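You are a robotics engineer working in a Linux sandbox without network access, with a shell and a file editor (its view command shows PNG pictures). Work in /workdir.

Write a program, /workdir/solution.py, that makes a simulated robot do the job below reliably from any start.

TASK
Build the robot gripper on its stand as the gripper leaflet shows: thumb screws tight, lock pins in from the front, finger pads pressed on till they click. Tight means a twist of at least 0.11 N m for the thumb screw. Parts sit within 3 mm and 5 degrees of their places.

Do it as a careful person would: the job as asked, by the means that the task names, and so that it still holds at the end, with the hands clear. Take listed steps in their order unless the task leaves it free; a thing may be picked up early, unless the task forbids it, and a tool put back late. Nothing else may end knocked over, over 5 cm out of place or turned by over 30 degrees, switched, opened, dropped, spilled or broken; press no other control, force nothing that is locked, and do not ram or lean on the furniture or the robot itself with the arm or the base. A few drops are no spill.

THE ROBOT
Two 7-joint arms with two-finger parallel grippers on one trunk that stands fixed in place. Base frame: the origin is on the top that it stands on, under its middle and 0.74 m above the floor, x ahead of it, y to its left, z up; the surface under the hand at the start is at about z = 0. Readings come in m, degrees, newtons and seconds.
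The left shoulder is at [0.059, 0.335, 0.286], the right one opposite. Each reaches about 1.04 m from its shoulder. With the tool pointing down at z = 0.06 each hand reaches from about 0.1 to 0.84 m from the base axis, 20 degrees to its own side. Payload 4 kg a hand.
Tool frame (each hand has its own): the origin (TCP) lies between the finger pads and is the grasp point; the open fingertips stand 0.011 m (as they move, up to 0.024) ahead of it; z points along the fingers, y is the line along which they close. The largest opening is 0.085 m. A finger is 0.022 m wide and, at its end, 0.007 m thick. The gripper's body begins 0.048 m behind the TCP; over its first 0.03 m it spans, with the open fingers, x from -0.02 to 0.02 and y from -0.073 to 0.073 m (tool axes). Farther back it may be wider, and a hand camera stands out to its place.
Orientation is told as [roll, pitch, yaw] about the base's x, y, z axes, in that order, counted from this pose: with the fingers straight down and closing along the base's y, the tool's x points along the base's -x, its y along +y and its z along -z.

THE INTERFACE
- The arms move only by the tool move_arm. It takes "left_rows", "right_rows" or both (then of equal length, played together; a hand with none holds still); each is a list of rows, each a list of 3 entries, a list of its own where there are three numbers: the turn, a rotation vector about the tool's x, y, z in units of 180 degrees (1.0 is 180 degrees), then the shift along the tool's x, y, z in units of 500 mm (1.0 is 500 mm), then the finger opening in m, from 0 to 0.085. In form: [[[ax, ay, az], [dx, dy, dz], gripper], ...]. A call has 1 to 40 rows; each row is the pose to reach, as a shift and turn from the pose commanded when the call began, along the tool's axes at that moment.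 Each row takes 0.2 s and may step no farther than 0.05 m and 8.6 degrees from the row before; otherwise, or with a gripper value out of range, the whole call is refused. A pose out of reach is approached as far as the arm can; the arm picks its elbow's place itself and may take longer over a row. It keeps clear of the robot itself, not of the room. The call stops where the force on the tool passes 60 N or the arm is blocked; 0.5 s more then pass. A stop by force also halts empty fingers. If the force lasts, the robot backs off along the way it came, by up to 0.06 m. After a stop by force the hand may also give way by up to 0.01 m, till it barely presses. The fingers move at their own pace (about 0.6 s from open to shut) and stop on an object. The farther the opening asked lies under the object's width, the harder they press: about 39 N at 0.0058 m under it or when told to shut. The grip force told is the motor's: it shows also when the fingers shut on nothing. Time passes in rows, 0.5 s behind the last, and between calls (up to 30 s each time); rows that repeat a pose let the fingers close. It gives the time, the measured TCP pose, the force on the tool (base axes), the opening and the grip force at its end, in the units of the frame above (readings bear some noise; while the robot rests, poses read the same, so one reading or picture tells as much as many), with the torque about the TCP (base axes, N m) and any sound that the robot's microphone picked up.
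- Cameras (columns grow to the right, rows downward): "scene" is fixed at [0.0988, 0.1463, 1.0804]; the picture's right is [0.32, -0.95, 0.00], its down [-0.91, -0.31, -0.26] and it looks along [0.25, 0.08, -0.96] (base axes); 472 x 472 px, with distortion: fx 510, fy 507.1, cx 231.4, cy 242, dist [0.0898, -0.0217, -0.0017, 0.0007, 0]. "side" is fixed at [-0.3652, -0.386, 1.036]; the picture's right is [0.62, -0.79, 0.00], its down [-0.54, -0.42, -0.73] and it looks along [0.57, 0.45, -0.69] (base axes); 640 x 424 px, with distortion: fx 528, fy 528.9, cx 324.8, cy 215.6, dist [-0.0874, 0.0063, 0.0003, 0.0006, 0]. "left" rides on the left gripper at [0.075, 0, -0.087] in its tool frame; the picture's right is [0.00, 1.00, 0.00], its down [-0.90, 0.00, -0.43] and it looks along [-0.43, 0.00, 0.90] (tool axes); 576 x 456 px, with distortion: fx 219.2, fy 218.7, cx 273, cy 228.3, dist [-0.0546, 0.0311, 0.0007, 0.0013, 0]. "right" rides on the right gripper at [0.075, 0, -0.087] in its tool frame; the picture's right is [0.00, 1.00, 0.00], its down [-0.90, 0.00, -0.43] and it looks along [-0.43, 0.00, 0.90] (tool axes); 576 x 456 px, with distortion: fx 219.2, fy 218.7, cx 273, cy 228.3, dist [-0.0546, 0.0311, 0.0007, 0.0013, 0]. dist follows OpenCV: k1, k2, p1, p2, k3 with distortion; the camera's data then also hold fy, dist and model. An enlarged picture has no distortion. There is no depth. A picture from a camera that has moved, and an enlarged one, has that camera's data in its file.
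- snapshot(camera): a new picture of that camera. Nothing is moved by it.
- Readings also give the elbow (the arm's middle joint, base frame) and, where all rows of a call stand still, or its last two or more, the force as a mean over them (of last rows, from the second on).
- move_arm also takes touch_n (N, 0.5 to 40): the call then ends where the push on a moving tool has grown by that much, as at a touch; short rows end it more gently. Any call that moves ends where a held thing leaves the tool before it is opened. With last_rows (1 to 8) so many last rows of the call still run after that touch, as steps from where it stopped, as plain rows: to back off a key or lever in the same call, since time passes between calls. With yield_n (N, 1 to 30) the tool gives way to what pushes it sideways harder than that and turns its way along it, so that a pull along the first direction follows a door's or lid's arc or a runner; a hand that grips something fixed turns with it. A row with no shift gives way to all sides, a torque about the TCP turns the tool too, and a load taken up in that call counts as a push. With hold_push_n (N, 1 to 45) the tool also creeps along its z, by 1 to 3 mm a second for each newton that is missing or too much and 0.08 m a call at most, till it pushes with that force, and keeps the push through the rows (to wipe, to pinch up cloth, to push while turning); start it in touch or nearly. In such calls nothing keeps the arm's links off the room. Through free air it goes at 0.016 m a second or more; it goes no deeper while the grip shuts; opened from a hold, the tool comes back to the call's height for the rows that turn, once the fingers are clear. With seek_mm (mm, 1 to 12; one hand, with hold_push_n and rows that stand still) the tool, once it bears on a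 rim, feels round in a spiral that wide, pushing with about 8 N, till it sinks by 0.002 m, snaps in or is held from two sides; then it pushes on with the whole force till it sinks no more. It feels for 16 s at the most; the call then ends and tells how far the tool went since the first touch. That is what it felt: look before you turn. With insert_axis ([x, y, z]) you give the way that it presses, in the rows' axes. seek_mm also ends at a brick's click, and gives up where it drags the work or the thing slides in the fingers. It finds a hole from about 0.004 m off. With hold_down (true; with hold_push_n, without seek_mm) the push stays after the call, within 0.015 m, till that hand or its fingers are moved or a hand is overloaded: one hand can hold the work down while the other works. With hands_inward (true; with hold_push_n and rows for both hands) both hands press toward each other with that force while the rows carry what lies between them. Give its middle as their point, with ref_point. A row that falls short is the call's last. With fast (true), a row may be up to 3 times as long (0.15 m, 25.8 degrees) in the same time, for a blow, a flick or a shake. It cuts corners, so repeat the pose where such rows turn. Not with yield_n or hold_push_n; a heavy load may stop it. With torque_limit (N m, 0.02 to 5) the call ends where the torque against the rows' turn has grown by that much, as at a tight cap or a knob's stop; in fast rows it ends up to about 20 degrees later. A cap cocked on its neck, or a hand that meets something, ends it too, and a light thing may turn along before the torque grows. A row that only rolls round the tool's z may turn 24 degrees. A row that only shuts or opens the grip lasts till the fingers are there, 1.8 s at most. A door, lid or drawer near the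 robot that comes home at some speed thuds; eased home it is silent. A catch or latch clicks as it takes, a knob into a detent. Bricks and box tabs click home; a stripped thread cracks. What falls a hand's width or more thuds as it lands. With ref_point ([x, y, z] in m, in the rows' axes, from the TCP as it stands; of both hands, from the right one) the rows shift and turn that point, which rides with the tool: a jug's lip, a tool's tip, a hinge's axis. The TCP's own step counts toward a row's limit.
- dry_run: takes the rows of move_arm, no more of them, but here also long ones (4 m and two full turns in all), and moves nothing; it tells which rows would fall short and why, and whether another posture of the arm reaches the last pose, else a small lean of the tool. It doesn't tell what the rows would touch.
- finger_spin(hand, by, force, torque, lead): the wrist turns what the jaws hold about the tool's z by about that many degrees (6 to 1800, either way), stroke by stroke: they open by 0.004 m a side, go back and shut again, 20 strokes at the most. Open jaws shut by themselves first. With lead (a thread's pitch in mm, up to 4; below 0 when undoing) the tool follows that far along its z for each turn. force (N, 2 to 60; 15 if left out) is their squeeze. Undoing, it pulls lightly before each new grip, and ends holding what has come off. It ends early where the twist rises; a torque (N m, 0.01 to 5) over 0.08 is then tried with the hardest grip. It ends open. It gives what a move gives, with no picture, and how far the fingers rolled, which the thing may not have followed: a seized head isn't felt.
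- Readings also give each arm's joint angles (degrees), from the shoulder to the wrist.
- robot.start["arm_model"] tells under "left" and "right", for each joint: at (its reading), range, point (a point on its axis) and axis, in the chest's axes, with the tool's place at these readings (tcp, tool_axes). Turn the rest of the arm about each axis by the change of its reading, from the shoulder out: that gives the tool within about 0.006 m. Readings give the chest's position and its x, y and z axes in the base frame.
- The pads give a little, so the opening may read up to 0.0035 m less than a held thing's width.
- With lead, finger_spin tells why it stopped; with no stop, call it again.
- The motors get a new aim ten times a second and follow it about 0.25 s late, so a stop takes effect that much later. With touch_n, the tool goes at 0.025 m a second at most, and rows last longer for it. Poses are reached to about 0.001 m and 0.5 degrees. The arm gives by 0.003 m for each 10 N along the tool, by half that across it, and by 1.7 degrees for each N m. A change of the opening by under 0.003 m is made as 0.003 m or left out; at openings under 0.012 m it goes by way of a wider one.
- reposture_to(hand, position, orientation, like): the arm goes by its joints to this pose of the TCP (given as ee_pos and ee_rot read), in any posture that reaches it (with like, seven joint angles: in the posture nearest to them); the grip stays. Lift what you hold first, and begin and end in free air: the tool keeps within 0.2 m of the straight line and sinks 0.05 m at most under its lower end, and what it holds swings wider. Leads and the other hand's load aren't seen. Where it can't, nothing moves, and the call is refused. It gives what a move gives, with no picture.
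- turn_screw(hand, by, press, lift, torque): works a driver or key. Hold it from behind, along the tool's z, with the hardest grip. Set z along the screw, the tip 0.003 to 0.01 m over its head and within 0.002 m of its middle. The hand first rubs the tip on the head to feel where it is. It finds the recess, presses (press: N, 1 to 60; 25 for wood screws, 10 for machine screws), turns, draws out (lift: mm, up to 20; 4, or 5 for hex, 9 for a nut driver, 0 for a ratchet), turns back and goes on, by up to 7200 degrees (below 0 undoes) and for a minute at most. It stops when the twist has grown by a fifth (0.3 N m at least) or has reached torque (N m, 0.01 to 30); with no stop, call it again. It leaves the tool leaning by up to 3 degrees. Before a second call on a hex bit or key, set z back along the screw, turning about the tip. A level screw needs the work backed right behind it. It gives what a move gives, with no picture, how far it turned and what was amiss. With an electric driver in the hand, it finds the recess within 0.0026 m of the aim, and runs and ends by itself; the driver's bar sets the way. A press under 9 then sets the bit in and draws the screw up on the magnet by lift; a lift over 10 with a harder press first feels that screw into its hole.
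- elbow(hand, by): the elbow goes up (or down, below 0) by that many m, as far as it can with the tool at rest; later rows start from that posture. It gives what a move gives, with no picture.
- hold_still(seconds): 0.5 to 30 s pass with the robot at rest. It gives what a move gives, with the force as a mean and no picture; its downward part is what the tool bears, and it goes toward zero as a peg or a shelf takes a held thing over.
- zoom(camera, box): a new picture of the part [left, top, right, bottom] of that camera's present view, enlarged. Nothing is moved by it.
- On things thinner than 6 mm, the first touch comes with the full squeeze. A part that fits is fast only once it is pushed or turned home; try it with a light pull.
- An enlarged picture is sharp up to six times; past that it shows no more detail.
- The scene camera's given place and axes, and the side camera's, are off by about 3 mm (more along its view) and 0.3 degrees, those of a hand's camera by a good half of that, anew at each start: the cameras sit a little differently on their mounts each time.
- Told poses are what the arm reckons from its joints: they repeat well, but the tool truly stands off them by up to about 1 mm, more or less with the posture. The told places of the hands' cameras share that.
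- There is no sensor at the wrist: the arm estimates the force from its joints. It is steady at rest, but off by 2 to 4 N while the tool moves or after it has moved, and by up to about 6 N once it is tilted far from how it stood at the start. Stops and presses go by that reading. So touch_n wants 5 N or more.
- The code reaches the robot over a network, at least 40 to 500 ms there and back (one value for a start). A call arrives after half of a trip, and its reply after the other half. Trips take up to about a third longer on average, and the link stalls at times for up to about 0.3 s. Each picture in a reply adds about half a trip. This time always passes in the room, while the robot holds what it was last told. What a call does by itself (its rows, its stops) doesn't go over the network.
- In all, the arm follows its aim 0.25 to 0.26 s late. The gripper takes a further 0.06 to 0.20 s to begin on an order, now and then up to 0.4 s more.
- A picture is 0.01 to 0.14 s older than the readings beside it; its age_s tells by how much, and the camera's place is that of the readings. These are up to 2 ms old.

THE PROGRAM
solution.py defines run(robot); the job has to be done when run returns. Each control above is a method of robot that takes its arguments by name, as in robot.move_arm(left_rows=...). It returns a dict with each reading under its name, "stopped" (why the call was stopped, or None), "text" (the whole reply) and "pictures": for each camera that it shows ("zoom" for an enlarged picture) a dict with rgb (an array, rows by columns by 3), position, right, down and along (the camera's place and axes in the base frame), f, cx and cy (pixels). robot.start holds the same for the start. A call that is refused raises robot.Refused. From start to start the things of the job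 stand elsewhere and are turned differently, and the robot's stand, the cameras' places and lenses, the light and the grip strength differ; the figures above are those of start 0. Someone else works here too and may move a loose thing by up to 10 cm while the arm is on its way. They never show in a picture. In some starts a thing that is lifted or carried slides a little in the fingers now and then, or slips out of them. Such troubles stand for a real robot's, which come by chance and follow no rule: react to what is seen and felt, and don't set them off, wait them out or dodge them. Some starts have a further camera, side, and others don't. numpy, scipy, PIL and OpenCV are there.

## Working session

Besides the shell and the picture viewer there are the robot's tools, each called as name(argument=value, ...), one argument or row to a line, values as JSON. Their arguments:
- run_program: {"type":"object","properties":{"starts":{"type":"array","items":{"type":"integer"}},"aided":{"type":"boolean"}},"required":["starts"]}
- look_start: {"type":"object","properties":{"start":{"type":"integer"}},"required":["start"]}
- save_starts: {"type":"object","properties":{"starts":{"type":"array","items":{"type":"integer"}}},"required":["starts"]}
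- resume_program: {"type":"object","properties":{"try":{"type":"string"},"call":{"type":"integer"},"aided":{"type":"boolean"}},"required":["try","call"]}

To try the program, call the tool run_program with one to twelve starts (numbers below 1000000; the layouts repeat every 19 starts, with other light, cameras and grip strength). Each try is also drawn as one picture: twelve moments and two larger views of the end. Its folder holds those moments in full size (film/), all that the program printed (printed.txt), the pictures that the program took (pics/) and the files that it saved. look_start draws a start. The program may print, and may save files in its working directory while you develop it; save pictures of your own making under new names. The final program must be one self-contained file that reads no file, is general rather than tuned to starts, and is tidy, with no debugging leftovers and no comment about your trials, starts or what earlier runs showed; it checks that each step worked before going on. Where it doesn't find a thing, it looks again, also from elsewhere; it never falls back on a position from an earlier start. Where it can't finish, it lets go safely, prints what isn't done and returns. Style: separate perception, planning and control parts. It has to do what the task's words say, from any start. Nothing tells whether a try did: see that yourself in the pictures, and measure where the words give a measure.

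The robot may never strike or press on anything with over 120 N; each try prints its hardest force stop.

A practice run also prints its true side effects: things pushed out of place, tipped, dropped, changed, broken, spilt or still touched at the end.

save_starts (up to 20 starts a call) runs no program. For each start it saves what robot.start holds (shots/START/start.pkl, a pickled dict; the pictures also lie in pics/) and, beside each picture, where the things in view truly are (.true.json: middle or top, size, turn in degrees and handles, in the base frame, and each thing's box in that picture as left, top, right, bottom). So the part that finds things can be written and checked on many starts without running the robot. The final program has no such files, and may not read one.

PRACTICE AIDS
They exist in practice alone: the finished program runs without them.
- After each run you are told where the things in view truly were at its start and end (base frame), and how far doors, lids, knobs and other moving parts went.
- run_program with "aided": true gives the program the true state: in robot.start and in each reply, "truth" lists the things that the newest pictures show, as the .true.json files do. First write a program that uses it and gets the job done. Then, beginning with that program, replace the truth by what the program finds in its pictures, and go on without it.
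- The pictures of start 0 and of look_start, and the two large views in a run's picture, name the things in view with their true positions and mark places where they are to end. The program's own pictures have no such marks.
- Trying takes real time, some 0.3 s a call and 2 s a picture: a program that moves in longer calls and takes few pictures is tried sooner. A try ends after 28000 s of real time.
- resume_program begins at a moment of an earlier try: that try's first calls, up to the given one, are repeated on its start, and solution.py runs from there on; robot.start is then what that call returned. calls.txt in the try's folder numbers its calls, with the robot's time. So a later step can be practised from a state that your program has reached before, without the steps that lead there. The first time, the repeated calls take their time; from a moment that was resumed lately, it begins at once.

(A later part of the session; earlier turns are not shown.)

```bash
cd /workdir; cat > tmp/misstat.py <<'E'
import re,glob,sys,numpy as np,collections
d=collections.defaultdict(list); e=collections.defaultdict(list)
for f in sorted(sum((glob.glob(f'/workdir/runs/{p}*/log.txt') for p in sys.argv[1:]),[])):
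    for sec in re.split(r'^==== ',open(f).read(),flags=re.M)[1:]:
        name=re.match(r'(.*?) \d',sec).group(1)
        mis=re.findall(r'misfit <(\S+) (\S+) (\S+) \| (\S+) (\S+) (\S+)>',sec)
        if mis and '!!' not in sec: d[name].append(mis[0] if name=='wrist camera' else mis[-1])
        end=re.findall(r'\* end \S+ <(\S+) (\S+) (\S+) \|',sec)
        if end and '!!' not in sec: e[name].append(end[-1])
for k,v in d.items():
    v=np.array(v,float); w=np.array(e[k],float); print(f'{k:14}',len(v),'mis',np.median(v,0).round(2),'sd',v.std(0).round(2)[:3],'end',np.median(w,0).round(2),w.std(0).round(2))
E
python tmp/misstat.py 034; dev/lg 034_start60 '==== rack 0' | grep -v '^  \* like\|^  \* press' | head -150
```

```text
pinion         6 mis [-0.02  0.25  0.08  0.1   0.05  0.35] sd [0.17 0.07 0.08] end [-0.01  0.09  0.02] [0.39 0.19 0.57]
rack           14 mis [ 0.12 -0.04  0.1   0.05 -0.1  -0.1 ] sd [0.51 0.28 0.29] end [0.04 0.06 0.08] [0.61 0.67 0.42]
cover          7 mis [ 0.07 -0.12  0.61 -0.2   0.1   0.1 ] sd [0.28 0.19 0.27] end [-0.04  0.1   1.79] [0.22 0.28 1.74]
thumb screw    13 mis [ 0.01  0.06  0.45 -0.2  -0.1   0.  ] sd [0.11 0.12 0.23] end [-0.32  0.16  6.12] [0.42 0.2  0.45]
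finger         12 mis [-0.34  0.08  0.5  -0.1   0.85 -0.1 ] sd [0.88 0.28 0.14] end [-0.02 -0.14  0.38] [0.87 0.4  0.69]
lock pin       11 mis [-0.39  0.01 -0.87  0.1  -0.3   0.  ] sd [0.28 0.12 0.39] end [ 0.11  0.26 -1.27] [0.22 0.71 0.71]
finger pad     9 mis [ 0.66  0.41 -0.09  0.    1.3  -0.2 ] sd [0.76 0.55 0.2 ] end [-0.14 -0.1   0.08] [0.56 0.44 0.72]
sensor         10 mis [-0.14  0.02  0.12  0.05  0.1  -0.7 ] sd [0.13 0.19 0.34] end [-0.05 -0.3  -1.31] [0.38 0.51 1.15]
==== rack 0 (state_91) cpu 79
== plan rack left w=15.9 tilt 1>0 to=seat grip <0.00 0.00 41.96 | 0.0 180.0 0.0> 0.7s
  . rack n=3 e=0.39 p=1.00 s=1.00 by <1.14 -0.63 -0.80 | -1.5 -1.1 -4.4>
  . rack n=3 e=0.37 p=1.00 s=1.00 by <0.09 0.01 -0.86 | -0.0 -0.0 -0.7>
  . rack n=1 e=0.45 p=1.00 s=0.83 by <0.02 -0.27 -0.10 | -1.2 0.4 -0.1>
!! Looking again: the rack isn't where it was.
  * found rack 0.8106 <280.66 82.55 0.39 | 0.6 1.4 -151.3>
== plan rack right w=11.9 tilt 1>0 to=seat grip <0.00 0.00 45.01 | 127.3 127.3 0.0> 0.4s
#132 move r n11 d15.0 g0 touch=6 > 357.2 93.6 115.3 | 0.1 0.0 179.9 F 0.4 1.0 1.7 w11.9  STOP row 5 touch
  * touch 0.01246 <0.28 0.02 12.46 | 0.1 -0.2 -0.0>
#133 move r n5 d0.0 g0 hold_=8 seek_=2 > 357.8 92.1 103.4 | 0.0 0.1 179.8 F 1.0 -0.9 1.1 w11.9  the right: [0.0003, -0.0013, -0.0119] STOP row 5 sank/held
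  * seek 0.0005582 <1.72 0.71 0.56 | 0.2 -0.1 -0.1>
  * end 0.0005582 <1.72 0.71 0.56 | 0.2 -0.1 -0.1>
  * misfit <1.37 -0.24 0.54 | 0.4 -0.2 -0.5>
  * closed 0.00283
  * closed -0.000241
==== rack 1 (state_173) cpu 92
== plan rack right w=11.9 tilt 0>0 to=seat grip <0.00 0.00 42.01 | 127.3 127.3 0.0> 0.4s
#195 move r n11 d15.0 g0 touch=6 > 360.3 25.2 112.1 | 0.0 -0.1 0.0 F -0.1 -1.1 1.2 w11.9  STOP row 4 touch
  * touch 0.01346 <0.45 -0.33 13.46 | -0.1 -0.0 0.2>
#196 move r n5 d0.0 g0 hold_=8 seek_=2 > 357.8 25.4 100.1 | -0.1 0.4 -0.5 F -2.1 -1.6 0.9 w11.9  the right: [-0.0027, 0.0002, -0.0118] STOP row 5 sank/held
  * seek 0.001466 <0.59 2.53 1.47 | 0.4 0.1 -0.3>
  * end 0.001466 <0.59 2.53 1.47 | 0.4 0.1 -0.3>
  * misfit <-0.62 0.37 -0.07 | -0.7 -0.1 -0.3>
  * closed 0.001011
==== cover 0 (state_208) cpu 98
== plan cover right w=54.0 tilt 2>0 to=seat grip <0.00 0.00 17.41 | 0.0 180.0 0.0> 0.9s
#234 move r n19 d27.0 g0 touch=6 > 359.5 59.0 111.4 | 0.0 0.3 -90.1 F -0.6 -0.7 2.9 w54.0  STOP row 4 touch
  * touch 0.02755 <-0.16 0.01 27.55 | -0.1 -0.2 -0.2>
#238 move r n19 d27.0 g0 touch=6 > 358.3 59.1 109.9 | 0.2 0.6 -89.6 F -1.2 -0.6 0.1 w54.0  STOP row 4 touch
  * touch 0.02592 <-0.23 0.30 25.92 | 0.1 0.1 0.3>
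  . held <0.52 0.01 -0.14 | -0.0 -2.1 -0.0> True
#242 move r n19 d27.0 g0 touch=6 > 360.6 58.9 111.0 | 0.0 2.4 -90.1 F -1.2 -1.1 0.5 w54.0  STOP row 4 touch
  * touch 0.02718 <-0.45 -0.25 27.18 | -0.1 -0.2 -0.1>
#246 move r n19 d27.0 g0 touch=6 > 357.0 58.2 110.7 | 0.3 2.6 -90.1 F 0.2 -0.9 1.9 w54.0  STOP row 4 touch
  * touch 0.02689 <0.17 0.44 26.89 | 0.2 -0.0 -0.2>
#250 move r n19 d27.0 g0 touch=6 > 359.7 59.1 110.1 | -0.4 2.6 -90.0 F -3.6 0.3 2.9 w54.0  STOP row 4 touch
  * touch 0.02629 <-0.72 -2.67 26.29 | -0.5 0.0 -0.0>
  * end 0.02681 <-0.72 0.41 26.81 | -0.5 -0.5 -0.2>
#267 move r n19 d27.0 g0 touch=6 > 357.5 60.2 98.9 | 0.1 3.3 -90.0 F -1.7 -0.9 2.6 w54.0  STOP row 11 touch
  * touch 0.01645 <-0.54 -0.34 16.45 | -0.0 -0.1 0.3>
#268 move r n5 d0.0 g0 hold_=8 seek_=2 > 357.7 59.4 89.1 | 0.9 2.9 -90.0 F 0.2 0.3 3.2 w54.0  the right: [-0.0003, -0.0009, -0.0097] STOP row 5 sank/held
  * seek 0.006643 <0.38 0.10 6.64 | 0.8 -0.5 0.2>
  * end 0.006643 <0.38 0.10 6.64 | 0.8 -0.5 0.2>
  * misfit <-0.47 -0.35 1.05 | 0.4 0.0 0.2>
  * closed 0.0005353
==== thumb screw 0 (state_280) cpu 104
== plan thumb screw right w=19.9 tilt 0>0 to=seat grip <0.00 0.00 42.35 | 127.3 127.3 0.0> 0.5s
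#302 move r n10 d14.0 g0 touch=6 > 357.9 124.8 109.9 | 0.0 -2.1 104.8 F 0.0 -0.5 1.4 w20.2  STOP row 6 touch
  * touch 0.006115 <-0.43 0.11 6.11 | 0.0 0.1 -0.1>
  * end 0.006115 <-0.43 0.11 6.11 | 0.0 0.1 -0.1>
  . housing n=1 e=0.55 p=0.77 s=0.64 by <-0.82 0.76 4.89 | -0.1 0.2 -0.0>
  . housing n=1 e=0.55 p=1.00 s=0.55 by <1.28 0.58 3.91 | 0.3 -0.2 -0.0>
  * misfit <-0.51 0.27 6.19 | -0.8 0.1 -0.0>
#325 fing r  by=720 lead=0.7 torqu=0.18 > 358.2 123.9 115.7 | 0.4 -0.3 -149.6 F -0.4 -0.4 0.5 w29.2  fingers rolled: 720.0 strokes: 6
#327 fing r  by=720 lead=0.7 torqu=0.18 > 358.0 124.4 113.5 | 0.9 0.2 -149.7 F -0.6 0.2 0.9 w29.2  fingers rolled: 720.0 strokes: 6
#329 fing r  by=720 lead=0.7 torqu=0.18 > 357.7 124.4 112.7 | 0.9 0.2 -177.7 F -1.0 -0.7 0.4 w29.2  fingers rolled: 543.0 strokes: 6 stopped: the twist at the wrist rose to the torque asked 
  . housing n=1 e=0.55 p=1.00 s=0.55 by <-1.19 1.18 3.81 | 0.1 0.1 0.3>
  . housing n=1 e=0.55 p=1.00 s=0.55 by <1.47 0.57 4.53 | 0.3 -0.1 -0.2>
  * misfit <-0.25 0.12 0.62 | -0.8 -0.5 0.0>
  * closed 0.001104
==== thumb screw 1 (state_340) cpu 110
== plan thumb screw right w=19.9 tilt 1>0 to=seat grip <0.00 0.00 42.35 | 127.3 127.3 0.0> 0.5s
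#362 move r n10 d14.0 g0 touch=6 > 358.2 -5.4 116.5 | -0.3 -1.5 -75.2 F -1.0 0.2 1.3 w19.1  STOP row 4 touch
  * touch 0.01367 <-0.74 -0.89 13.67 | -0.2 0.1 0.1>
#363 move r n5 d0.0 g0 hold_=8 seek_=2 > 358.2 -4.4 111.2 | -0.4 -1.1 -75.2 F -2.0 0.8 0.6 w19.1  the right: [-0.0001, 0.0007, -0.0053] STOP row 5 sank/held
  * seek 0.008396 <-0.56 0.50 8.40 | 0.2 0.2 0.1>
  * end 0.008396 <-0.56 0.50 8.40 | 0.2 0.2 0.1>
!! Trying again: the right hand didn't get where it should (None).
== plan thumb screw right w=19.9 tilt 0>0 to=seat grip <0.00 0.00 42.35 | 127.3 -127.3 0.0> 0.6s
  . screw n=1 e=0.16 p=0.00 s=1.00 by <4.97 -0.46 0.35 | -0.1 1.6 0.2>
  . screw n=1 e=0.17 p=0.00 s=1.00 by <0.64 0.18 -0.02 | 0.0 0.0 0.1>
  . screw n=1 e=0.16 p=0.00 s=1.00 by <0.02 0.03 -0.02 | 0.0 -0.0 0.0>
!! Looking again: the thumb screw isn't where it was.
  . housing n=1 e=0.58 p=0.63 s=0.78 by <-0.59 0.56 5.59 | -0.0 0.2 -0.0>
  . housing n=1 e=0.58 p=0.63 s=0.80 by <0.28 0.06 6.25 | -0.1 -0.1 0.1>
  * found thumb screw 0.7518 <319.35 -134.73 17.68 | -123.2 -8.0 -122.4>
== plan thumb screw right w=19.9 tilt 30>60 to=seat grip <0.00 -19.27 32.95 | -90.7 -90.7 -52.4> 1.9s
#427 move r n10 d14.0 g0 touch=6 > 374.6 -13.1 101.8 | -2.3 60.8 -31.9 F 0.6 -1.7 4.5 w19.1  STOP row 6 touch
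  * touch 0.009217 <-0.19 -0.82 9.22 | -0.1 0.0 -0.1>
#428 move r n5 d0.0 g0 hold_=8 seek_=2 > 374.5 -13.6 101.0 | -1.7 61.9 -31.9 F 8.2 -6.8 7.8 w19.1  the right: [-0.0001, -0.0001, -0.0007]
#429 move r n7 d6.0 g0 touch=3 > 374.6 -13.4 101.0 | -1.7 62.1 -31.2 F -0.2 -0.9 1.3 w19.1  STOP row 3 touch
  * seek 0.008853 <-0.32 -0.24 8.85 | 1.1 -0.3 0.1>
  * end 0.008853 <-0.32 -0.24 8.85 | 1.1 -0.3 0.1>
#440 move r n10 d14.0 g0 touch=6 > 374.4 -13.2 101.6 | -0.7 61.0 -30.5 F -3.0 0.5 4.2 w19.1  STOP row 5 touch
  * touch 0.01083 <-0.22 1.73 10.83 | 0.2 -0.0 0.0>
#441 move r n5 d0.0 g0 hold_=8 seek_=2 > 375.0 -12.3 101.0 | -0.6 61.9 -27.5 F -0.7 -12.5 10.8 w19.1  the right: [0.0005, 0.0008, -0.0004]
#442 move r n7 d6.0 g0 touch=3 > 374.8 -12.6 101.0 | -0.5 62.0 -28.2 F -0.8 -3.1 3.0 w19.1  STOP row 3 touch
  * seek 0.01057 <-0.19 2.23 10.57 | 1.2 -0.1 2.1>
  * end 0.01057 <-0.19 2.23 10.57 | 1.2 -0.1 2.1>
#453 move r n10 d14.0 g0 touch=6 > 374.5 -13.4 101.6 | -0.1 60.7 -29.9 F -0.5 -1.0 3.5 w19.1  STOP row 4 touch
  * touch 0.0118 <-0.64 0.94 11.80 | 0.0 0.1 0.2>
#454 move r n5 d0.0 g0 hold_=8 seek_=2 > 374.3 -14.0 100.8 | 1.2 62.2 -30.7 F 2.1 7.0 10.0 w19.1  the right: [-0.0004, -0.0008, -0.0008]
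#455 move r n7 d6.0 g0 touch=3 > 374.2 -14.2 100.8 | 1.2 62.1 -31.6 F 0.7 0.5 3.0 w19.1  STOP row 3 touch
  * seek 0.01149 <-0.14 1.56 11.49 | 1.4 -0.5 -2.6>
  * end 0.01149 <-0.14 1.56 11.49 | 1.4 -0.5 -2.6>
!! Trying again: the thumb screw doesn't go in.
#461 reposture_to REFUSED it found no way there; nothing moved {'position': [0.207, 0.066, 0.22], 'orientation': [-0.032, 60.34, 149.973], 'like': [87.565, 47.719, -20.214, 84.96, 50.964, 10
== plan thumb screw right w=19.9 tilt 0>0 to=seat grip <0.00 0.00 42.35 | 127.3 -127.3 0.0> 0.6s
#499 move r n10 d14.0 g0 touch=6 > 359.1 -1.0 116.2 | 0.8 1.5 104.9 F -1.1 -1.1 1.7 w19.1  STOP row 5 touch
  * touch 0.01189 <0.36 0.27 11.89 | 0.1 0.1 0.1>
#500 move r n5 d0.0 g0 hold_=8 seek_=2 > 358.1 -2.7 111.1 | 0.7 1.8 103.9 F -7.8 -3.0 9.1 w19.1  the right: [0.0, 0.0001, -0.0003]
#501 move r n7 d6.0 g0 touch=3 > 358.0 -2.7 111.1 | 0.7 1.8 104.9 F -0.2 -0.6 1.5 w19.1  STOP row 3 touch
  * seek 0.006738 <-1.00 -1.18 6.74 | -0.2 -0.0 0.1>
  * end 0.006738 <-1.00 -1.18 6.74 | -0.2 -0.0 0.1>
  . housing n=1 e=0.54 p=0.63 s=0.77 by <0.10 -0.63 5.98 | -0.1 -0.1 -0.2>
  * misfit <-0.22 -0.30 6.01 | 0.4 0.0 0.0>
#522 fing r  by=720 lead=0.7 torqu=0.18 > 358.7 -4.3 113.3 | 0.5 0.4 149.6 F -1.2 -1.8 -0.1 w29.5  fingers rolled: 720.0 strokes: 6
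#524 fing r  by=720 lead=0.7 torqu=0.18 > 357.8 -3.3 112.4 | 0.9 0.5 149.7 F -0.8 -1.0 1.2 w29.5  fingers rolled: 720.0 strokes: 6
#526 fing r  by=720 lead=0.7 torqu=0.18 > 358.0 -3.7 113.0 | 0.5 -0.9 -126.5 F -1.5 -1.9 1.1 w29.9  fingers rolled: 566.0 strokes: 7 stopped: the twist at the wrist rose to the torque asked 
  . housing n=1 e=0.58 p=0.67 s=0.76 by <0.69 -0.16 6.14 | -0.2 -0.1 -0.1>
  * misfit <-0.28 -0.11 0.75 | 0.7 -0.1 -0.0>
  * closed 0.002239
  . housing n=1 e=0.57 p=0.67 s=0.74 by <-0.55 0.34 5.41 | -0.1 0.1 0.0>
  * closed 0.0003876
==== finger 0 (state_559) cpu 141
== plan finger right w=18.8 tilt 1>0 to=seat grip <11.50 0.00 55.39 | 0.0 180.0 0.0> 0.8s
!! Trying again: the right hand didn't get where it should (None).
== plan finger right w=18.8 tilt 0>0 to=seat grip <11.50 0.00 55.39 | 180.0 0.0 0.0> 1.0s
  . finger n=1 e=0.28 p=0.67 s=1.00 by <3.31 0.53 -0.34 | 0.7 -3.9 -0.2>
  . finger n=1 e=0.29 p=0.75 s=1.00 by <2.45 0.43 -0.16 | -0.0 -0.0 2.0>
  . finger n=1 e=0.30 p=0.75 s=1.00 by <-0.14 -0.36 -0.10 | -0.6 0.1 0.5>
!! Looking again: the finger isn't where it was.
  . housing n=1 e=0.51 p=0.86 s=0.63 by <-0.47 1.03 5.23 | -0.1 0.2 -0.0>
  . housing n=1 e=0.52 p=0.67 s=0.74 by <0.93 -0.35 5.13 | 0.3 -0.1 0.1>
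  * found finger 0.5475 <318.06 108.12 77.06 | 48.1 43.0 -77.0>
== plan finger left w=18.8 tilt 15>45 to=seat grip <3.39 0.00 51.11 | 166.3 0.0 68.9> 0.4s
  . finger n=1 e=0.36 p=1.00 s=1.00 by <1.58 -2.11 2.96 | -4.8 1.9 1.9>
  . finger n=1 e=0.38 p=1.00 s=1.00 by <0.01 -0.19 -0.04 | -0.1 0.4 0.0>
!! Looking again: the finger isn't where it was.
  . housing n=1 e=0.54 p=1.00 s=0.54 by <-0.35 1.69 3.29 | 0.1 0.1 0.3>
  . housing n=1 e=0.51 p=0.64 s=0.74 by <1.54 0.81 4.97 | 0.3 -0.1 0.0>
  * found finger 0.4849 <320.09 64.38 52.61 | 30.8 32.4 -84.5>
== plan finger right w=7.9 tilt 41>0 to=seat grip <14.95 0.00 78.18 | 127.3 127.3 0.0> 3.3s
  . finger n=1 e=0.19 p=0.91 s=0.84 by <0.27 -4.71 0.06 | -3.6 -0.5 3.2>
  . finger n=1 e=0.19 p=0.91 s=0.84 by <0.02 -0.13 -0.01 | -0.2 0.0 0.0>
!! Looking again: the finger isn't where it was.
  . housing n=1 e=0.59 p=0.91 s=0.55 by <-0.20 1.04 3.43 | -0.1 0.1 0.1>
  . housing n=1 e=0.58 p=0.64 s=0.72 by <1.41 0.55 4.75 | -0.1 -0.1 -0.0>
== plan finger left w=18.8 tilt 0>0 to=seat grip <11.50 0.00 55.39 | 180.0 0.0 0.0> 0.3s
  . rack n=1 e=0.37 p=1.00 s=0.19 by <-1.46 0.72 0.21 | -0.0 -0.1 -0.2>
!! Trying again: the left hand didn't get where it should (None).
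#1014 move l n7 d8.0 g0 touch=5 > 181.6 -12.8 55.8 | 0.0 0.1 179.7 F 0.0 0.3 1.1 w18.7  STOP row 7 touch
== plan finger left w=18.8 tilt 15>15 to=seat grip <14.22 0.00 53.16 | -0.0 -165.0 -0.0> 0.3s
!! Trying again: the left hand didn't get where it should (None).
== plan finger left w=7.9 tilt 0>0 to=seat grip <14.95 0.00 75.68 | 127.3 127.3 0.0> 0.5s
  . finger n=1 e=0.17 p=0.96 s=1.00 by <-0.91 2.24 0.12 | 0.9 1.4 -7.6>
  . finger n=1 e=0.17 p=0.96 s=1.00 by <0.27 0.24 0.12 | 0.0 0.0 -1.2>
  . finger n=1 e=0.18 p=0.96 s=1.00 by <-0.46 0.05 0.18 | 0.1 0.8 -0.2>
!! Looking again: the finger isn't where it was.
```

```bash
cd /workdir; sed -n '/==== cover 0/,/==== thumb screw 1/p' runs/034_start60/log.txt | cut -c1-200 | sed -n '95,215p'
```

```text
#266 move r n1 d4.0 g0  > 358.0 59.8 107.6 | 0.1 3.3 -90.1 F 0.0 -1.0 1.4 w54.0  
#267 move r n19 d27.0 g0 touch=6 > 357.5 60.2 98.9 | 0.1 3.3 -90.0 F -1.7 -0.9 2.6 w54.0  STOP row 11 touch
  * touch 0.01645 <-0.54 -0.34 16.45 | -0.0 -0.1 0.3>
#268 move r n5 d0.0 g0 hold_=8 seek_=2 > 357.7 59.4 89.1 | 0.9 2.9 -90.0 F 0.2 0.3 3.2 w54.0  the right: [-0.0003, -0.0009, -0.0097] STOP row 5 sank/held
  * seek 0.006643 <0.38 0.10 6.64 | 0.8 -0.5 0.2>
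  * end 0.006643 <0.38 0.10 6.64 | 0.8 -0.5 0.2>
#269 move r n1 d0.0 g59  > 357.6 59.4 89.0 | 0.9 2.9 -90.0 F -0.7 0.2 2.3 w59.8  
#270 zoom
#271 move r n2 d20.0 g59  > 357.3 59.1 109.4 | 1.0 3.0 -90.0 F -0.5 -0.4 -0.3 w59.8  
#272 move r n2 d40.0 g59  > 356.9 56.5 149.9 | 1.0 3.0 -90.0 F -0.1 0.3 -0.3 w59.8  
#273 zoom
#274 move r n2 d71.0 g59  > 357.0 56.1 220.7 | 1.0 3.0 -90.0 F -1.0 0.2 0.8 w59.8  
#275 repo r   > 330.7 6.6 229.9 | 19.9 -21.1 -0.9 F 0.1 0.7 0.5 w59.8 q=[54, 6, 0, 124, 13, 22, 117] 
#276 move r n1 d0.0 g85  > 330.7 6.6 230.0 | 19.9 -21.1 -0.9 F -0.1 0.7 0.5 w85.3  
#277 zoom
  . housing n=1 e=0.77 p=0.91 s=0.57 by <-0.33 0.67 5.41 | -0.2 0.2 0.1>
#278 repo r   > 320.4 84.7 235.5 | -2.4 -26.7 -30.9 F -1.3 -1.3 -0.8 w85.3 q=[74, 33, 1, 80, 25, 77, 67] 
#279 move r n1 d0.0 g85  > 320.5 84.5 235.6 | -2.4 -26.7 -30.9 F -1.3 -1.6 -0.5 w85.3  
#280 zoom
  . housing n=1 e=0.77 p=1.00 s=0.56 by <1.04 -0.01 6.19 | -0.2 -0.1 -0.1>
  * seated cover 0.895 1.001 0.8653
  * misfit <-0.47 -0.35 1.05 | 0.4 0.0 0.2>
  * closed 0.0005353
==== thumb screw 0 (state_280) cpu 104
== plan thumb screw right w=19.9 tilt 0>0 to=seat grip <0.00 0.00 42.35 | 127.3 127.3 0.0> 0.5s
#281 repo r   > 369.8 241.9 219.5 | -0.2 -0.4 33.7 F -2.3 -1.2 0.7 w85.3 q=[60, 53, -4, 39, 3, 88, 151] 
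#282 move r n1 d0.0 g31  > 369.8 241.9 219.4 | -0.2 -0.4 33.6 F -2.3 -1.2 0.8 w31.0  
#283 zoom
  . screw n=1 e=0.82 p=1.00 s=1.00 by <-0.75 1.56 -0.26 | -0.0 0.2 -0.4>
  . screw n=1 e=0.82 p=1.00 s=1.00 by <-0.65 1.58 -0.26 | -0.0 0.0 -0.0>
  . screw n=1 e=0.82 p=1.00 s=1.00 by <-0.06 0.06 -0.16 | 0.0 0.1 -0.0>
#284 move r n3 d109.4 g31  > 371.8 243.0 111.2 | -0.2 -0.5 33.6 F -0.2 -1.0 0.6 w31.0  
#285 zoom
  . screw n=2 e=0.85 p=1.00 s=1.00 by <-0.62 0.60 0.27 | 0.2 0.2 -0.1>
  . screw n=2 e=0.85 p=1.00 s=1.00 by <-0.53 0.48 0.25 | 0.0 0.0 0.0>
  . screw n=1 e=0.88 p=1.00 s=0.95 by <-0.10 0.17 0.08 | 0.1 -0.0 0.0>
#286 move r n1 d29.8 g31  > 371.8 243.5 81.5 | -0.2 -0.4 33.6 F -0.6 -1.5 -0.1 w31.0  
#287 move r n8 d30.0 g31 touch=8 > 371.7 243.5 50.3 | -0.2 -0.4 33.6 F 0.0 -1.9 2.1 w31.0  
#288 zoom
  . screw n=3 e=0.83 p=1.00 s=1.00 by <0.30 -0.22 -0.73 | -0.3 -0.2 0.4>
  . screw n=3 e=0.83 p=1.00 s=1.00 by <0.22 -0.09 -0.71 | -0.1 -0.0 0.0>
  . screw n=1 e=0.89 p=1.00 s=0.91 by <0.26 -0.36 0.19 | -0.2 -0.1 0.0>
#289 move r n1 d0.7 g31  > 371.8 243.7 49.8 | -0.2 -0.4 33.6 F 0.5 -1.5 2.0 w31.0  
#290 move r n1 d0.0 g0  > 371.7 243.6 49.7 | -0.2 -0.4 33.6 F 0.4 -1.3 2.1 w20.2  
#291 zoom
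#292 move r n3 d17.0 g0 touch=25 > 371.5 243.3 66.8 | -0.2 -0.4 33.6 F -0.4 -1.6 0.2 w20.2  
#293 zoom
  * like 0.9549
  . held <0.04 0.02 -0.16 | -0.0 0.2 -0.0>
#294 move r n4 d152.8 g0  > 372.3 243.1 220.1 | -0.2 -0.4 33.7 F -1.7 0.9 1.0 w20.2  
#295 repo r   > 358.0 124.4 219.9 | -0.2 0.1 105.2 F -0.6 -0.6 2.0 w20.2 q=[56, 36, -1, 73, 1, 72, -132] 
#296 zoom
  * like 0.9402
#297 zoom
  . cover n=1 e=0.81 p=1.00 s=0.37 by <-2.50 -1.10 1.67 | -0.3 1.2 0.3>
#298 move r n3 d101.6 g0  > 356.8 125.5 118.2 | 0.0 -1.5 105.3 F 0.0 -0.8 1.2 w20.2  
#299 zoom
  * like 0.9854
#300 zoom
  . cover n=2 e=0.81 p=1.00 s=0.37 by <0.57 -0.37 1.88 | -0.3 0.5 -0.4>
#301 move r n1 d1.9 g0  > 357.9 125.0 117.2 | 0.1 -2.2 104.8 F -0.5 -0.3 0.5 w20.2  
#302 move r n10 d14.0 g0 touch=6 > 357.9 124.8 109.9 | 0.0 -2.1 104.8 F 0.0 -0.5 1.4 w20.2  STOP row 6 touch
  * touch 0.006115 <-0.43 0.11 6.11 | 0.0 0.1 -0.1>
  * end 0.006115 <-0.43 0.11 6.11 | 0.0 0.1 -0.1>
#303 move r n1 d0.0 g25  > 357.9 124.7 109.8 | 0.1 -2.1 104.8 F 0.0 -0.5 1.4 w25.2  
#304 zoom
#305 move r n3 d20.0 g25  > 357.7 124.4 130.8 | 0.0 -2.1 104.8 F -0.3 0.3 -1.2 w25.2  
#306 move r n2 d40.0 g25  > 358.4 123.0 170.8 | 0.0 -2.1 104.8 F -1.3 -0.4 -1.3 w25.2  
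#307 zoom
#308 move r n2 d50.1 g25  > 357.8 122.8 220.4 | 0.0 -2.1 104.8 F -0.4 0.6 1.1 w25.2  
#309 repo r   > 522.3 -80.3 528.1 | -26.1 -21.3 82.6 F 0.2 0.0 0.4 w25.2 q=[28, 7, 0, 67, -1, 72, -130] 
#310 repo r   > 398.4 -328.9 791.3 | -58.6 -36.0 70.2 F 0.2 -0.3 -1.8 w25.2 q=[-2, -20, 0, 60, -1, 75, -130] 
#311 repo l   > 270.0 68.4 219.8 | -29.5 -11.5 92.6 F -0.7 -2.6 -0.2 w85.3 q=[78, 13, -2, 119, 37, 60, -11] 
#312 move l n1 d0.0 g85  > 270.2 68.4 220.1 | -29.5 -11.5 92.7 F -0.7 -2.6 -0.2 w85.3  
#313 zoom
  . housing n=1 e=0.55 p=0.77 s=0.64 by <-0.82 0.76 4.89 | -0.1 0.2 -0.0>
#314 repo l   > 398.5 329.1 791.5 | 22.3 62.8 -155.0 F -1.8 -3.0 0.6 w85.3 q=[1, -20, 0, 60, 1, 75, -12] 
#315 repo r   > 462.2 -69.1 465.8 | -23.2 18.4 133.9 F 0.7 -1.7 0.1 w25.2 q=[43, 5, -1, 80, 18, 72, -88] 
#316 repo r   > 243.1 57.4 202.4 | 35.0 4.7 -117.5 F 0.0 -2.0 0.8 w25.2 q=[87, 30, -1, 99, 36, 69, -46] 
#317 move r n1 d0.0 g85  > 243.2 57.5 202.4 | 35.1 4.7 -117.4 F -0.4 -1.9 0.6 w85.3  
#318 zoom
  . housing n=1 e=0.55 p=1.00 s=0.55 by <1.28 0.58 3.91 | 0.3 -0.2 -0.0>
  * seated thumb screw 0.8285 0.9593 0.9148
  * misfit <-0.51 0.27 6.19 | -0.8 0.1 -0.0>
#319 repo r   > 358.5 124.3 220.4 | 0.0 -0.2 -150.0 F -1.9 -0.6 1.2 w85.3 q=[56, 36, 0, 72, 0, 72, -27] 
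#320 move r n1 d0.0 g30  > 358.5 124.3 220.5 | 0.0 -0.1 -150.0 F -1.9 -0.4 1.0 w31.0  
#321 zoom
#322 move r n2 d69.4 g30  > 358.5 124.3 150.4 | 0.0 -0.1 -150.0 F -0.9 -2.3 1.4 w31.0  
#323 zoom
  . cover n=2 e=0.70 p=0.80 s=0.38 by <0.13 -2.01 3.07 | -1.4 1.1 -0.0>
#324 move r n8 d35.8 g30 touch=10 > 357.4 122.9 116.8 | 0.1 -0.2 -150.0 F -1.3 -1.7 6.0 w31.0  
#325 fing r  by=720 lead=0.7 torqu=0.18 > 358.2 123.9 115.7 | 0.4 -0.3 -149.6 F -0.4 -0.4 0.5 w29.2  fingers rolled: 720.0 strokes: 6
#326 move r n1 d1.4 g30 touch=10 > 358.1 123.3 115.5 | 0.4 -0.2 -149.5 F 0.3 0.7 2.5 w29.2  
#327 fing r  by=720 lead=0.7 torqu=0.18 > 358.0 124.4 113.5 | 0.9 0.2 -149.7 F -0.6 0.2 0.9 w29.2  fingers rolled: 720.0 strokes: 6
#328 move r n1 d2.0 g30 touch=10 > 358.4 123.0 114.7 | 0.8 0.2 -149.7 F -0.2 0.6 0.4 w29.2  
#329 fing r  by=720 lead=0.7 torqu=0.18 > 357.7 124.4 112.7 | 0.9 0.2 -177.7 F -1.0 -0.7 0.4 w29.2  fingers rolled: 543.0 strokes: 6 stopped: the twist at the wrist rose to the torque asked for
#330 move r n3 d107.3 g30  > 357.7 124.5 220.9 | 0.8 0.2 -177.7 F -0.6 -0.2 0.5 w29.2  
#331 repo r   > 521.6 -79.1 527.6 | -27.0 17.8 149.5 F -2.1 -0.5 -0.8 w29.2 q=[29, 8, 1, 66, 0, 74, -54] 
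#332 repo r   > 399.7 -327.8 790.9 | -60.4 31.8 106.8 F 0.4 -2.0 -0.8 w29.2 q=[-1, -20, 0, 60, -1, 75, -54] 
#333 repo l   > 297.3 58.4 231.6 | -16.1 -23.4 63.6 F -0.2 -1.1 0.0 w85.3 q=[71, 14, -2, 112, 32, 62, 30] 
#334 move l n1 d0.0 g85  > 297.6 58.4 231.9 | -16.2 -23.3 63.7 F -0.1 -1.0 0.0 w85.3  
#335 zoom
  . housing n=1 e=0.55 p=1.00 s=0.55 by <-1.19 1.18 3.81 | 0.1 0.1 0.3>
#336 repo l   > 398.0 329.0 791.3 | -46.8 52.0 126.5 F -0.1 -1.2 -1.9 w85.3 q=[1, -20, 0, 60, 0, 75, 29] 
#337 repo r   > 482.2 -91.0 497.3 | 9.6 30.0 -150.2 F -1.6 0.2 -0.6 w29.2 q=[36, 4, -2, 76, 14, 72, -12] 
#338 repo r   > 298.2 61.0 232.4 | 16.2 -23.3 -63.7 F -0.1 -0.6 1.6 w29.2 q=[75, 28, -2, 91, 30, 71, 30] 
#339 move r n1 d0.0 g85  > 298.2 60.8 232.4 | 16.2 -23.2 -63.8 F -0.3 -0.8 1.8 w85.0  
#340 zoom
  . housing n=1 e=0.55 p=1.00 s=0.55 by <1.47 0.57 4.53 | 0.3 -0.1 -0.2>
  * seated thumb screw 0.83 0.9575 0.8995
  * misfit <-0.25 0.12 0.62 | -0.8 -0.5 0.0>
  * closed 0.001104
==== thumb screw 1 (state_340) cpu 110
```

```bash
cd /workdir; grep -n -B7 "didn't get where" runs/034_start60/log.txt | cut -c1-220 | head -90; head -12 runs/034_start60/log.txt | cut -c1-200
```

```text
570-  . cover n=1 e=0.83 p=1.00 s=0.38 by <-0.44 -0.61 0.36 | -0.0 -0.2 0.0>
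571-#370 move r n3 d103.4 g0  > 357.8 -3.8 116.3 | 0.0 0.0 -75.2 F -0.2 -0.9 1.1 w19.1  
572-#371 zoom
573-  * like 0.8709
574-#372 zoom
575-  . cover n=2 e=0.81 p=1.00 s=0.38 by <-0.10 0.37 0.82 | 0.1 -0.1 -0.0>
576-#373 move r n1 d3.1 g0  > 358.0 -2.9 116.6 | -0.1 0.0 -75.2 F -2.2 -3.1 9.4 w19.1  
577:!! Trying again: the right hand didn't get where it should (None).
--
879-  . rack n=1 e=0.86 p=1.00 s=0.25 by <1.38 -0.72 0.53 | 0.2 0.4 0.1>
880-#577 move r n2 d70.4 g0  > 357.0 80.7 150.1 | 0.4 0.2 -90.0 F 0.4 -2.5 2.0 w18.7  
881-#578 zoom
882-  * like 0.9439
883-#579 zoom
884-  . rack n=2 e=0.77 p=1.00 s=0.26 by <0.29 0.49 0.30 | 0.2 0.1 -0.3>
885-#580 move r n1 d3.7 g0  > 357.5 80.9 149.0 | 0.2 0.4 -89.9 F -0.8 -2.9 7.1 w18.7  
886:!! Trying again: the right hand didn't get where it should (None).
--
1348-#1003 move l n4 d136.2 g0  > 443.7 332.7 220.3 | -0.2 0.0 122.4 F -3.0 -2.1 -1.5 w18.7  
1349-#1004 repo l   > 357.1 83.9 220.0 | 0.3 0.0 90.1 F -0.7 -0.7 0.4 w18.7 q=[38, 16, -2, 104, 0, 60, 50] 
1350-#1005 zoom
1351-  * like 0.9925
1352-#1006 zoom
1353-  . rack n=1 e=0.37 p=1.00 s=0.19 by <-1.46 0.72 0.21 | -0.0 -0.1 -0.2>
1354-#1007 move l n2 d69.0 g0  > 359.0 84.6 156.5 | 0.2 -0.3 90.2 F -1.7 2.4 12.2 w18.7  
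1355:!! Trying again: the left hand didn't get where it should (None).
--
1406-  . rack n=1 e=0.67 p=1.00 s=0.16 by <0.71 0.63 0.07 | -0.1 0.0 -0.3>
1407-#1038 move l n2 d71.5 g0  > 358.4 81.4 148.8 | -0.2 14.8 -90.3 F -2.3 1.4 4.2 w18.7  
1408-#1039 zoom
1409-  * like 0.8808
1410-#1040 zoom
1411-  . rack n=2 e=0.73 p=1.00 s=0.15 by <-0.18 0.22 0.02 | -0.0 0.0 -0.0>
1412-#1041 move l n1 d4.0 g0  > 358.6 81.3 148.6 | -0.3 14.9 -90.4 F -5.2 2.6 12.6 w18.7  
1413:!! Trying again: the left hand didn't get where it should (None).
#1 zoom
#2 zoom
#3 zoom
#4 zoom
#5 zoom
#6 zoom
#7 repo r   > 398.5 -328.5 791.5 | 55.6 -41.2 -65.5 F -0.1 -0.8 -1.4 w85.3 q=[-1, -20, 0, 60, -1, 75, 138] 
#8 repo l   > 512.6 441.3 362.4 | 0.0 -0.2 0.0 F 1.1 -2.3 -0.8 w85.3 q=[6, 22, 32, 71, -12, 90, -156] 
#9 move l n1 d0.0 g85  > 512.8 441.2 362.1 | 0.0 -0.1 0.1 F 1.1 -2.3 -0.8 w85.3  
#10 zoom
#11 zoom
#12 zoom
```

```bash
cd /workdir; grep -n 'housing n=' runs/034_start60/log.txt | head -24; cat dev/m21_search.py | sed -n 1,226p
```

```text
104:  . housing n=1 e=0.64 p=0.95 s=0.69 by <-0.41 0.48 4.90 | 0.1 0.0 -0.0>
109:  . housing n=2 e=0.77 p=1.00 s=0.45 by <-0.42 -0.29 1.41 | -0.1 -0.1 0.1>
123:  . housing n=1 e=0.80 p=0.96 s=0.94 by <-0.29 -0.27 6.28 | -0.2 0.0 0.0>
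127:  . housing n=1 e=0.79 p=0.96 s=0.94 by <0.10 0.02 5.38 | 0.3 -0.1 -0.2>
192:  . housing n=1 e=0.73 p=0.75 s=0.53 by <-0.05 -1.54 5.04 | -0.0 0.0 -0.0>
197:  . housing n=2 e=0.80 p=0.78 s=0.35 by <-0.16 0.36 1.43 | -0.1 0.0 -0.0>
215:  . housing n=1 e=0.79 p=0.91 s=0.89 by <-0.08 0.71 6.38 | -0.0 0.0 -0.1>
221:  . housing n=1 e=0.78 p=0.95 s=0.91 by <1.18 0.19 5.72 | 0.3 -0.1 -0.1>
231:  . housing n=1 e=0.84 p=1.00 s=0.43 by <-0.30 -0.29 5.69 | -0.1 0.0 -0.0>
245:  . housing n=1 e=0.80 p=0.91 s=0.93 by <-0.72 0.32 7.04 | -0.0 0.1 -0.1>
251:  . housing n=1 e=0.83 p=0.95 s=0.95 by <0.77 -0.37 6.97 | -0.1 -0.1 -0.1>
284:  . housing n=1 e=0.73 p=0.92 s=0.52 by <0.58 1.33 4.77 | -0.0 -0.0 -0.3>
289:  . housing n=2 e=0.80 p=1.00 s=0.34 by <-0.52 -0.06 1.07 | -0.0 0.0 0.0>
305:  . housing n=1 e=0.82 p=0.95 s=0.86 by <-0.19 0.35 6.53 | -0.0 0.1 -0.0>
309:  . housing n=1 e=0.84 p=0.94 s=0.86 by <0.20 -0.08 7.01 | -0.1 -0.0 0.1>
349:  . housing n=2 e=0.62 p=1.00 s=0.46 by <0.88 0.94 3.43 | 0.0 0.0 0.2>
403:  . housing n=2 e=0.67 p=1.00 s=0.44 by <-0.61 -0.66 2.19 | 0.0 -0.0 -0.1>
422:  . housing n=1 e=0.77 p=0.91 s=0.57 by <-0.33 0.67 5.41 | -0.2 0.2 0.1>
426:  . housing n=1 e=0.77 p=1.00 s=0.56 by <1.04 -0.01 6.19 | -0.2 -0.1 -0.1>
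482:  . housing n=1 e=0.55 p=0.77 s=0.64 by <-0.82 0.76 4.89 | -0.1 0.2 -0.0>
488:  . housing n=1 e=0.55 p=1.00 s=0.55 by <1.28 0.58 3.91 | 0.3 -0.2 -0.0>
509:  . housing n=1 e=0.55 p=1.00 s=0.55 by <-1.19 1.18 3.81 | 0.1 0.1 0.3>
515:  . housing n=1 e=0.55 p=1.00 s=0.55 by <1.47 0.57 4.53 | 0.3 -0.1 -0.2>
595:  . housing n=1 e=0.58 p=0.63 s=0.78 by <-0.59 0.56 5.59 | -0.0 0.2 -0.0>
from m20_view import *
# ---8<---
class Overhead:
    """What pictures from one eye show, redrawn as if it looked straight down at the bench.

    Its maps tell, cell by cell, how strong an edge of each slant is, and which paints may be there.
    """

    SLANTS, TILE, UNKNOWN = 8, 16, 55

    def __init__(self, views, cell):
        self.views, self.eye, self.cell = views, views[0].eye, cell
        spans = [np.clip(view.on_level(block((0, view.size[0]), (0, view.size[1]), 0)[:, :2])[:, :2],
                         self.eye[:2] - 0.6, self.eye[:2] + 0.6) for view in views]
        self.low = np.vstack(spans).min(0) - 2 * self.TILE * cell
        self.size = np.ceil((np.vstack(spans).max(0) - self.low) / cell).astype(int) + 2 * self.TILE
        self.maps = np.zeros((self.SLANTS + len(PAINTS), *self.size), np.uint8)
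        self.known = np.zeros(self.size, bool)
        for view, span in zip(views, spans):
            first, last = ((np.array([span.min(0), span.max(0)]) - self.low) / cell).astype(int)
            self._draw(view, first, last - first + 1)
        edges = self.maps[:self.SLANTS].astype(np.float32)
        wide = np.array([cv2.dilate(e, np.ones((3, 3))) for e in edges])
        self.maps[:self.SLANTS] = 40 + np.maximum(edges, 0.6 * wide) - 0.35 * np.roll(wide, self.SLANTS // 2, 0)
        self.known &= ~self._covered(views[0].blockers)

    def _draw(self, view, first, cells):
        pixel = np.linalg.norm(view.on_level(view.size / 2) - self.eye) / view.f
        fine = max(1, round(self.cell / pixel))
        start = np.r_[self.low + (first - 0.5 + 0.5 / fine) * self.cell, 0] - self.eye
        lens = np.array([[view.f, 0, view.centre[0]], [0, view.f, view.centre[1]], [0, 0, 1]])
        H = lens @ view.camera[:3, :3].T @ np.c_[Y * self.cell / fine, X * self.cell / fine, start]

        def level(image, how, border=cv2.BORDER_CONSTANT):
            return cv2.warpPerspective(image, H, tuple(int(n) for n in cells[::-1] * fine),
                                       flags=how | cv2.WARP_INVERSE_MAP, borderMode=border)

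        def pooled(image):
            return cv2.dilate(image, np.ones((fine, fine)), anchor=(0, 0))[::fine, ::fine]

        inside = level(np.ones(view.size[::-1], np.uint8), cv2.INTER_NEAREST)
        tone = level(view.tone, cv2.INTER_LINEAR, cv2.BORDER_REPLICATE).astype(np.float32) / view.grain
        slopes = [cv2.Sobel(tone, -1, dx, 1 - dx, scale=1 / 8) for dx in (0, 1)]
        crisp = [g - 0.6 * cv2.blur(g, (9, 9)) for g in slopes]
        xx, yy, xy, cx, cy = (np.einsum("ijc,ijc->ij", a, b) for a, b in
                              (slopes[:1] * 2, slopes[1:] * 2, slopes, crisp[:1] * 2, crisp[1:] * 2))
        slant = np.arctan2(2 * xy, xx - yy)
        rows, columns = np.indices(slant.shape, np.float32)
        across = np.sin(slant / 2), np.cos(slant / 2)
        crest = np.all([xx + yy >= cv2.remap(xx + yy, columns + s * across[0], rows + s * across[1],
                                             cv2.INTER_LINEAR) for s in (-1, 1)], 0)
        strength = 100 * saturate(0.75 * np.sqrt(np.minimum(xx + yy, cx + cy))) * crest * inside
        paints = level(view.paints, cv2.INTER_NEAREST)
        part = np.s_[first[0]:first[0] + cells[0], first[1]:first[1] + cells[1]]
        for n, layer in enumerate(self.maps):
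            new = (strength * np.maximum(np.cos(slant - np.float32(2 * np.pi * n / self.SLANTS)), 0) ** 2
                   if n < self.SLANTS else ((paints >> (n - self.SLANTS)) & 1) * np.uint8(100))
            layer[part] = np.maximum(layer[part], pooled(new))
        self.known[part] |= pooled(inside) > 0

    def cells(self, points):
        """Where on the maps points appear."""
        drop = np.maximum(self.eye[2] - points[..., 2:], 0.01)
        return (self.eye[:2] - self.low + (points[..., :2] - self.eye[:2]) * self.eye[2] / drop) / self.cell

    def _covered(self, things):
        mask = np.zeros(self.size, np.uint8)
        for shape, T in things:
            for solid in shape.solids:
                corners = np.clip(self.cells(place(T, solid.corners)), -5000, 5000)
                cv2.fillConvexPoly(mask, cv2.convexHull(corners[:, ::-1].round().astype(np.int32)), 1)
        return cv2.dilate(mask, np.ones((3, 3))) > 0

    def without(self, things):
        """A copy in which the given (shape, pose) pairs, and all that isn't seen, say nothing."""
        other = copy.copy(self)
        other.known = self.known & ~self._covered(things)
        other.maps = np.where(other.known, self.maps, np.uint8(self.UNKNOWN))
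        return other

    def sees(self, point):
        i, j = np.clip(self.cells(point).round(), 0, self.size - 1).astype(int)
        return self.known[i, j]

    def _marks(self, shape, poses):
        """For each pose, the map and the cell that each of the shape's marks falls on."""
        R, t = poses[:, :3, :3], poses[:, None, :3, 3]
        marks = shape.marks(unit((self.eye - t) @ R - shape.middle)[:, 0])
        points = marks[..., :3] @ R.swapaxes(1, 2) + t
        along, ray = marks[..., 3:6] @ R.swapaxes(1, 2), points - self.eye
        tangent = along[..., :2] - ray[..., :2] * along[..., 2:] / ray[..., 2:]
        slant = np.round(np.arctan2(tangent[..., 0], -tangent[..., 1]) / np.pi * self.SLANTS) % self.SLANTS
        return np.where(marks[..., 6] < 0, slant, self.SLANTS + marks[..., 6]).astype(int), self.cells(points)

    @staticmethod
    def _score(values):
        edges = values[:, :Shape.EDGE_MARKS].sum(1, np.uint16) / np.float32(100 * Shape.EDGE_MARKS) - 0.4
        paint = values[:, Shape.EDGE_MARKS:].sum(1, np.uint16) / np.float32(100 * Shape.PAINT_MARKS)
        return edges * np.minimum(paint + 0.1, 1)

    def rate(self, shape, poses):
        """How well the shape matches at each pose."""
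        layers, cells = self._marks(shape, poses)
        cells = np.clip(cells.round(), 0, self.size - 1).astype(int)
        return self._score(self.maps[layers, cells[..., 0], cells[..., 1]])

    def _promising(self, shape, area):
        """The middles of the tiles that have edges and the shape's paint about them."""
        paints = np.bincount(shape.skin[:, 6].astype(int), minlength=len(PAINTS)) * ([0.2] + [1] * (len(PAINTS) - 1))
        painted = (self.maps[self.SLANTS + np.argmax(paints)] == 100).astype(np.uint8)
        busy = (self.maps[:self.SLANTS].max(0) > 115) & (cv2.dilate(painted, np.ones((3, 3))) > 0)
        span = int(self.TILE + 1.2 * shape.radius / self.cell)
        count = cv2.boxFilter(busy.astype(np.float32), -1, (span, span), normalize=False)
        tiles = np.argwhere(count[self.TILE // 2::self.TILE, self.TILE // 2::self.TILE]
                            > 1.5 * shape.radius / self.cell) * self.TILE + self.TILE // 2
        return [(tile, spot) for tile, spot in zip(tiles, self.low + tiles * self.cell)
                if np.all(np.abs(spot - area[0]) < area[1] + self.TILE * self.cell)]

    def scan(self, shape, stances, area):
        """Slides the shape, in each of the given poses about the origin, over an area (middle, half size).

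        Gives (score, pose) for the best match in each tile.
        """
        windows = np.lib.stride_tricks.sliding_window_view(self.maps, (self.TILE, self.TILE), (1, 2))
        middle = np.mean([place(T, shape.middle) for T in stances], 0)
        shrink, found = 1 - middle[2] / self.eye[2], []
        for tile, spot in self._promising(shape, (self.eye[:2] + (area[0] - self.eye[:2]) / shrink, area[1] / shrink)):
            poses = stances.copy()
            poses[:, :2, 3] += self.eye[:2] + (spot - self.eye[:2]) * shrink - middle[:2]
            layers, cells = self._marks(shape, poses)
            cells = np.clip(cells.round() - self.TILE // 2, 0, self.size - self.TILE).astype(int)
            scores = self._score(windows[layers, cells[..., 0], cells[..., 1]])
            n, i, j = np.unravel_index(np.argmax(scores), scores.shape)
            slide = (np.array([i, j]) - self.TILE // 2) * self.cell * shrink
            found.append((float(scores[n, i, j]), shifted(poses[n], np.r_[slide, 0])))
        return found


def shake(shape, T, overheads, rise, tilt):
    """Improves a match of the first overhead by the others: its height, then its whole pose."""
    middle, random = place(T, shape.middle), np.random.default_rng(0)
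    ray = (overheads[0].eye - middle) / (overheads[0].eye - middle)[2]

    def rated(changes):
        poses = np.tile(np.eye(4), (len(changes), 1, 1))
        spins = Rotation.from_rotvec(changes[:, 3:]).as_matrix()
        poses[:, :3, :3] = spins @ T[:3, :3]
        poses[:, :3, 3] = middle + spins @ (T[:3, 3] - middle) + changes[:, :3] @ np.array([X, Y, ray])
        return np.mean([o.rate(shape, poses) for o in overheads], 0) - 0.5 * np.abs(changes[:, 2]), poses

    changes = np.outer(np.arange(*rise, 2) * MM, np.eye(6)[2])
    best = changes[np.argmax(rated(changes)[0])]
    cell = overheads[0].cell
    spread = np.diag(np.r_[cell, cell, 2 * cell, np.radians([tilt, tilt]), 1.5 * cell / shape.radius] ** 2)
    for _ in range(6):
        changes = np.vstack([best, random.multivariate_normal(best, spread, 160)])
        scores, poses = rated(changes)
        elite = changes[np.argsort(-scores)[:16]]
        spread = 0.3 * spread + 0.7 * (elite - best).T @ (elite - best) / len(elite)
        best = elite.mean(0)
    scores, poses = rated(best[None])
    return scores[0], poses[0]


def views_of(shape, T, overheads, most=4):
    """The pictures that show most of a shape."""
    corners = place(T, shape.skin[::8, :3])
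    shares = [(view.shows(corners).mean(), view) for o in overheads for view in o.views]
    return [view for share, view in sorted(shares, key=lambda pair: -pair[0])[:most] if share > 0.2]


def overlap(shape, T, other_shape, other):
    """The share of a shape's surface that lies within another's bodies."""
    return other_shape.filled(place(inverse(other) @ T, shape.skin[:, :3]), 0.5 * MM).mean()


def search(shape, stances, overheads, area, count, others=(), rise=(0, 1), tilt=0.01, good=0.5):
    """Looks for up to count things of a shape; stances are groups of poses about the origin.

    rise (mm) and tilt (degrees) tell how much higher and how much more tilted they may be.
    """
    overheads = [o.without(others) for o in overheads]
    leads = sorted(((score, n, o, T) for o in overheads for n, group in enumerate(stances)
                    for score, T in o.scan(shape, group, area)), key=lambda lead: -lead[0])
    shaken, tried = [], []
    for score, n, first, T in leads:
        middle = place(T, shape.middle)
        if len(shaken) >= 3 * count + 2 * len(stances) + 3 or score < 0.22:
            break
        if sum(m == n and np.linalg.norm(middle - spot) < 0.5 * shape.radius for m, spot in tried) < 2:
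            tried.append((n, middle))
            seeing = [first] + [o for o in overheads if o is not first and o.sees(middle)][:3]
            shaken.append(shake(shape, T, seeing, rise, tilt))
    found = []
    for score, T in sorted(shaken, key=lambda pair: -pair[0]):
        views = views_of(shape, T, overheads, 4 if shape.radius < 0.1 else 6)
        if views and (score > 0.85 * max(s for s, _ in shaken) or sum(s.score > good for s in distinct(shape, found)) < count):
            found.append(fit(shape, T, views, (4, 4, rise[1] / 8, tilt, tilt, 6), None, others, overheads[0].cell))
    return distinct(shape, found)[:count]


def distinct(shape, sightings):
    """The best sightings that don't claim the same place."""
    kept = []
    for s in sorted(sightings, key=lambda s: -s.score):
        if all(overlap(shape, s.pose, shape, k.pose) < 0.12 and
               np.linalg.norm(place(s.pose, shape.middle) - place(k.pose, shape.middle)) > 0.3 * shape.radius
               for k in kept):
            kept.append(s)
    return kept


def stances_of(kind, ups, cell, level):
    """For each up direction, the kind's poses at all the yaws that a search has to try."""
    groups = []
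    for up in ups:
        turns = kind.turns if abs(up[2]) > 0.999 else 1
        steps = max(1, round(max(36, 2.6 * kind.shape.radius / cell) / turns)) if turns < 24 else 1
        base = kind.lying(up, at=(0, 0, level))
        groups.append(np.array([pose(rotation=turn(Z, 360 * n / steps / turns)) @ base for n in range(steps)]))
    return groups


def fixture_stances(z, yaws):
    """Poses of an upright thing whose front faces the robot, give or take some yaws."""
    return [np.array([pose((0, 0, z), turn(Z, yaw - 90)) for yaw in yaws])]
```

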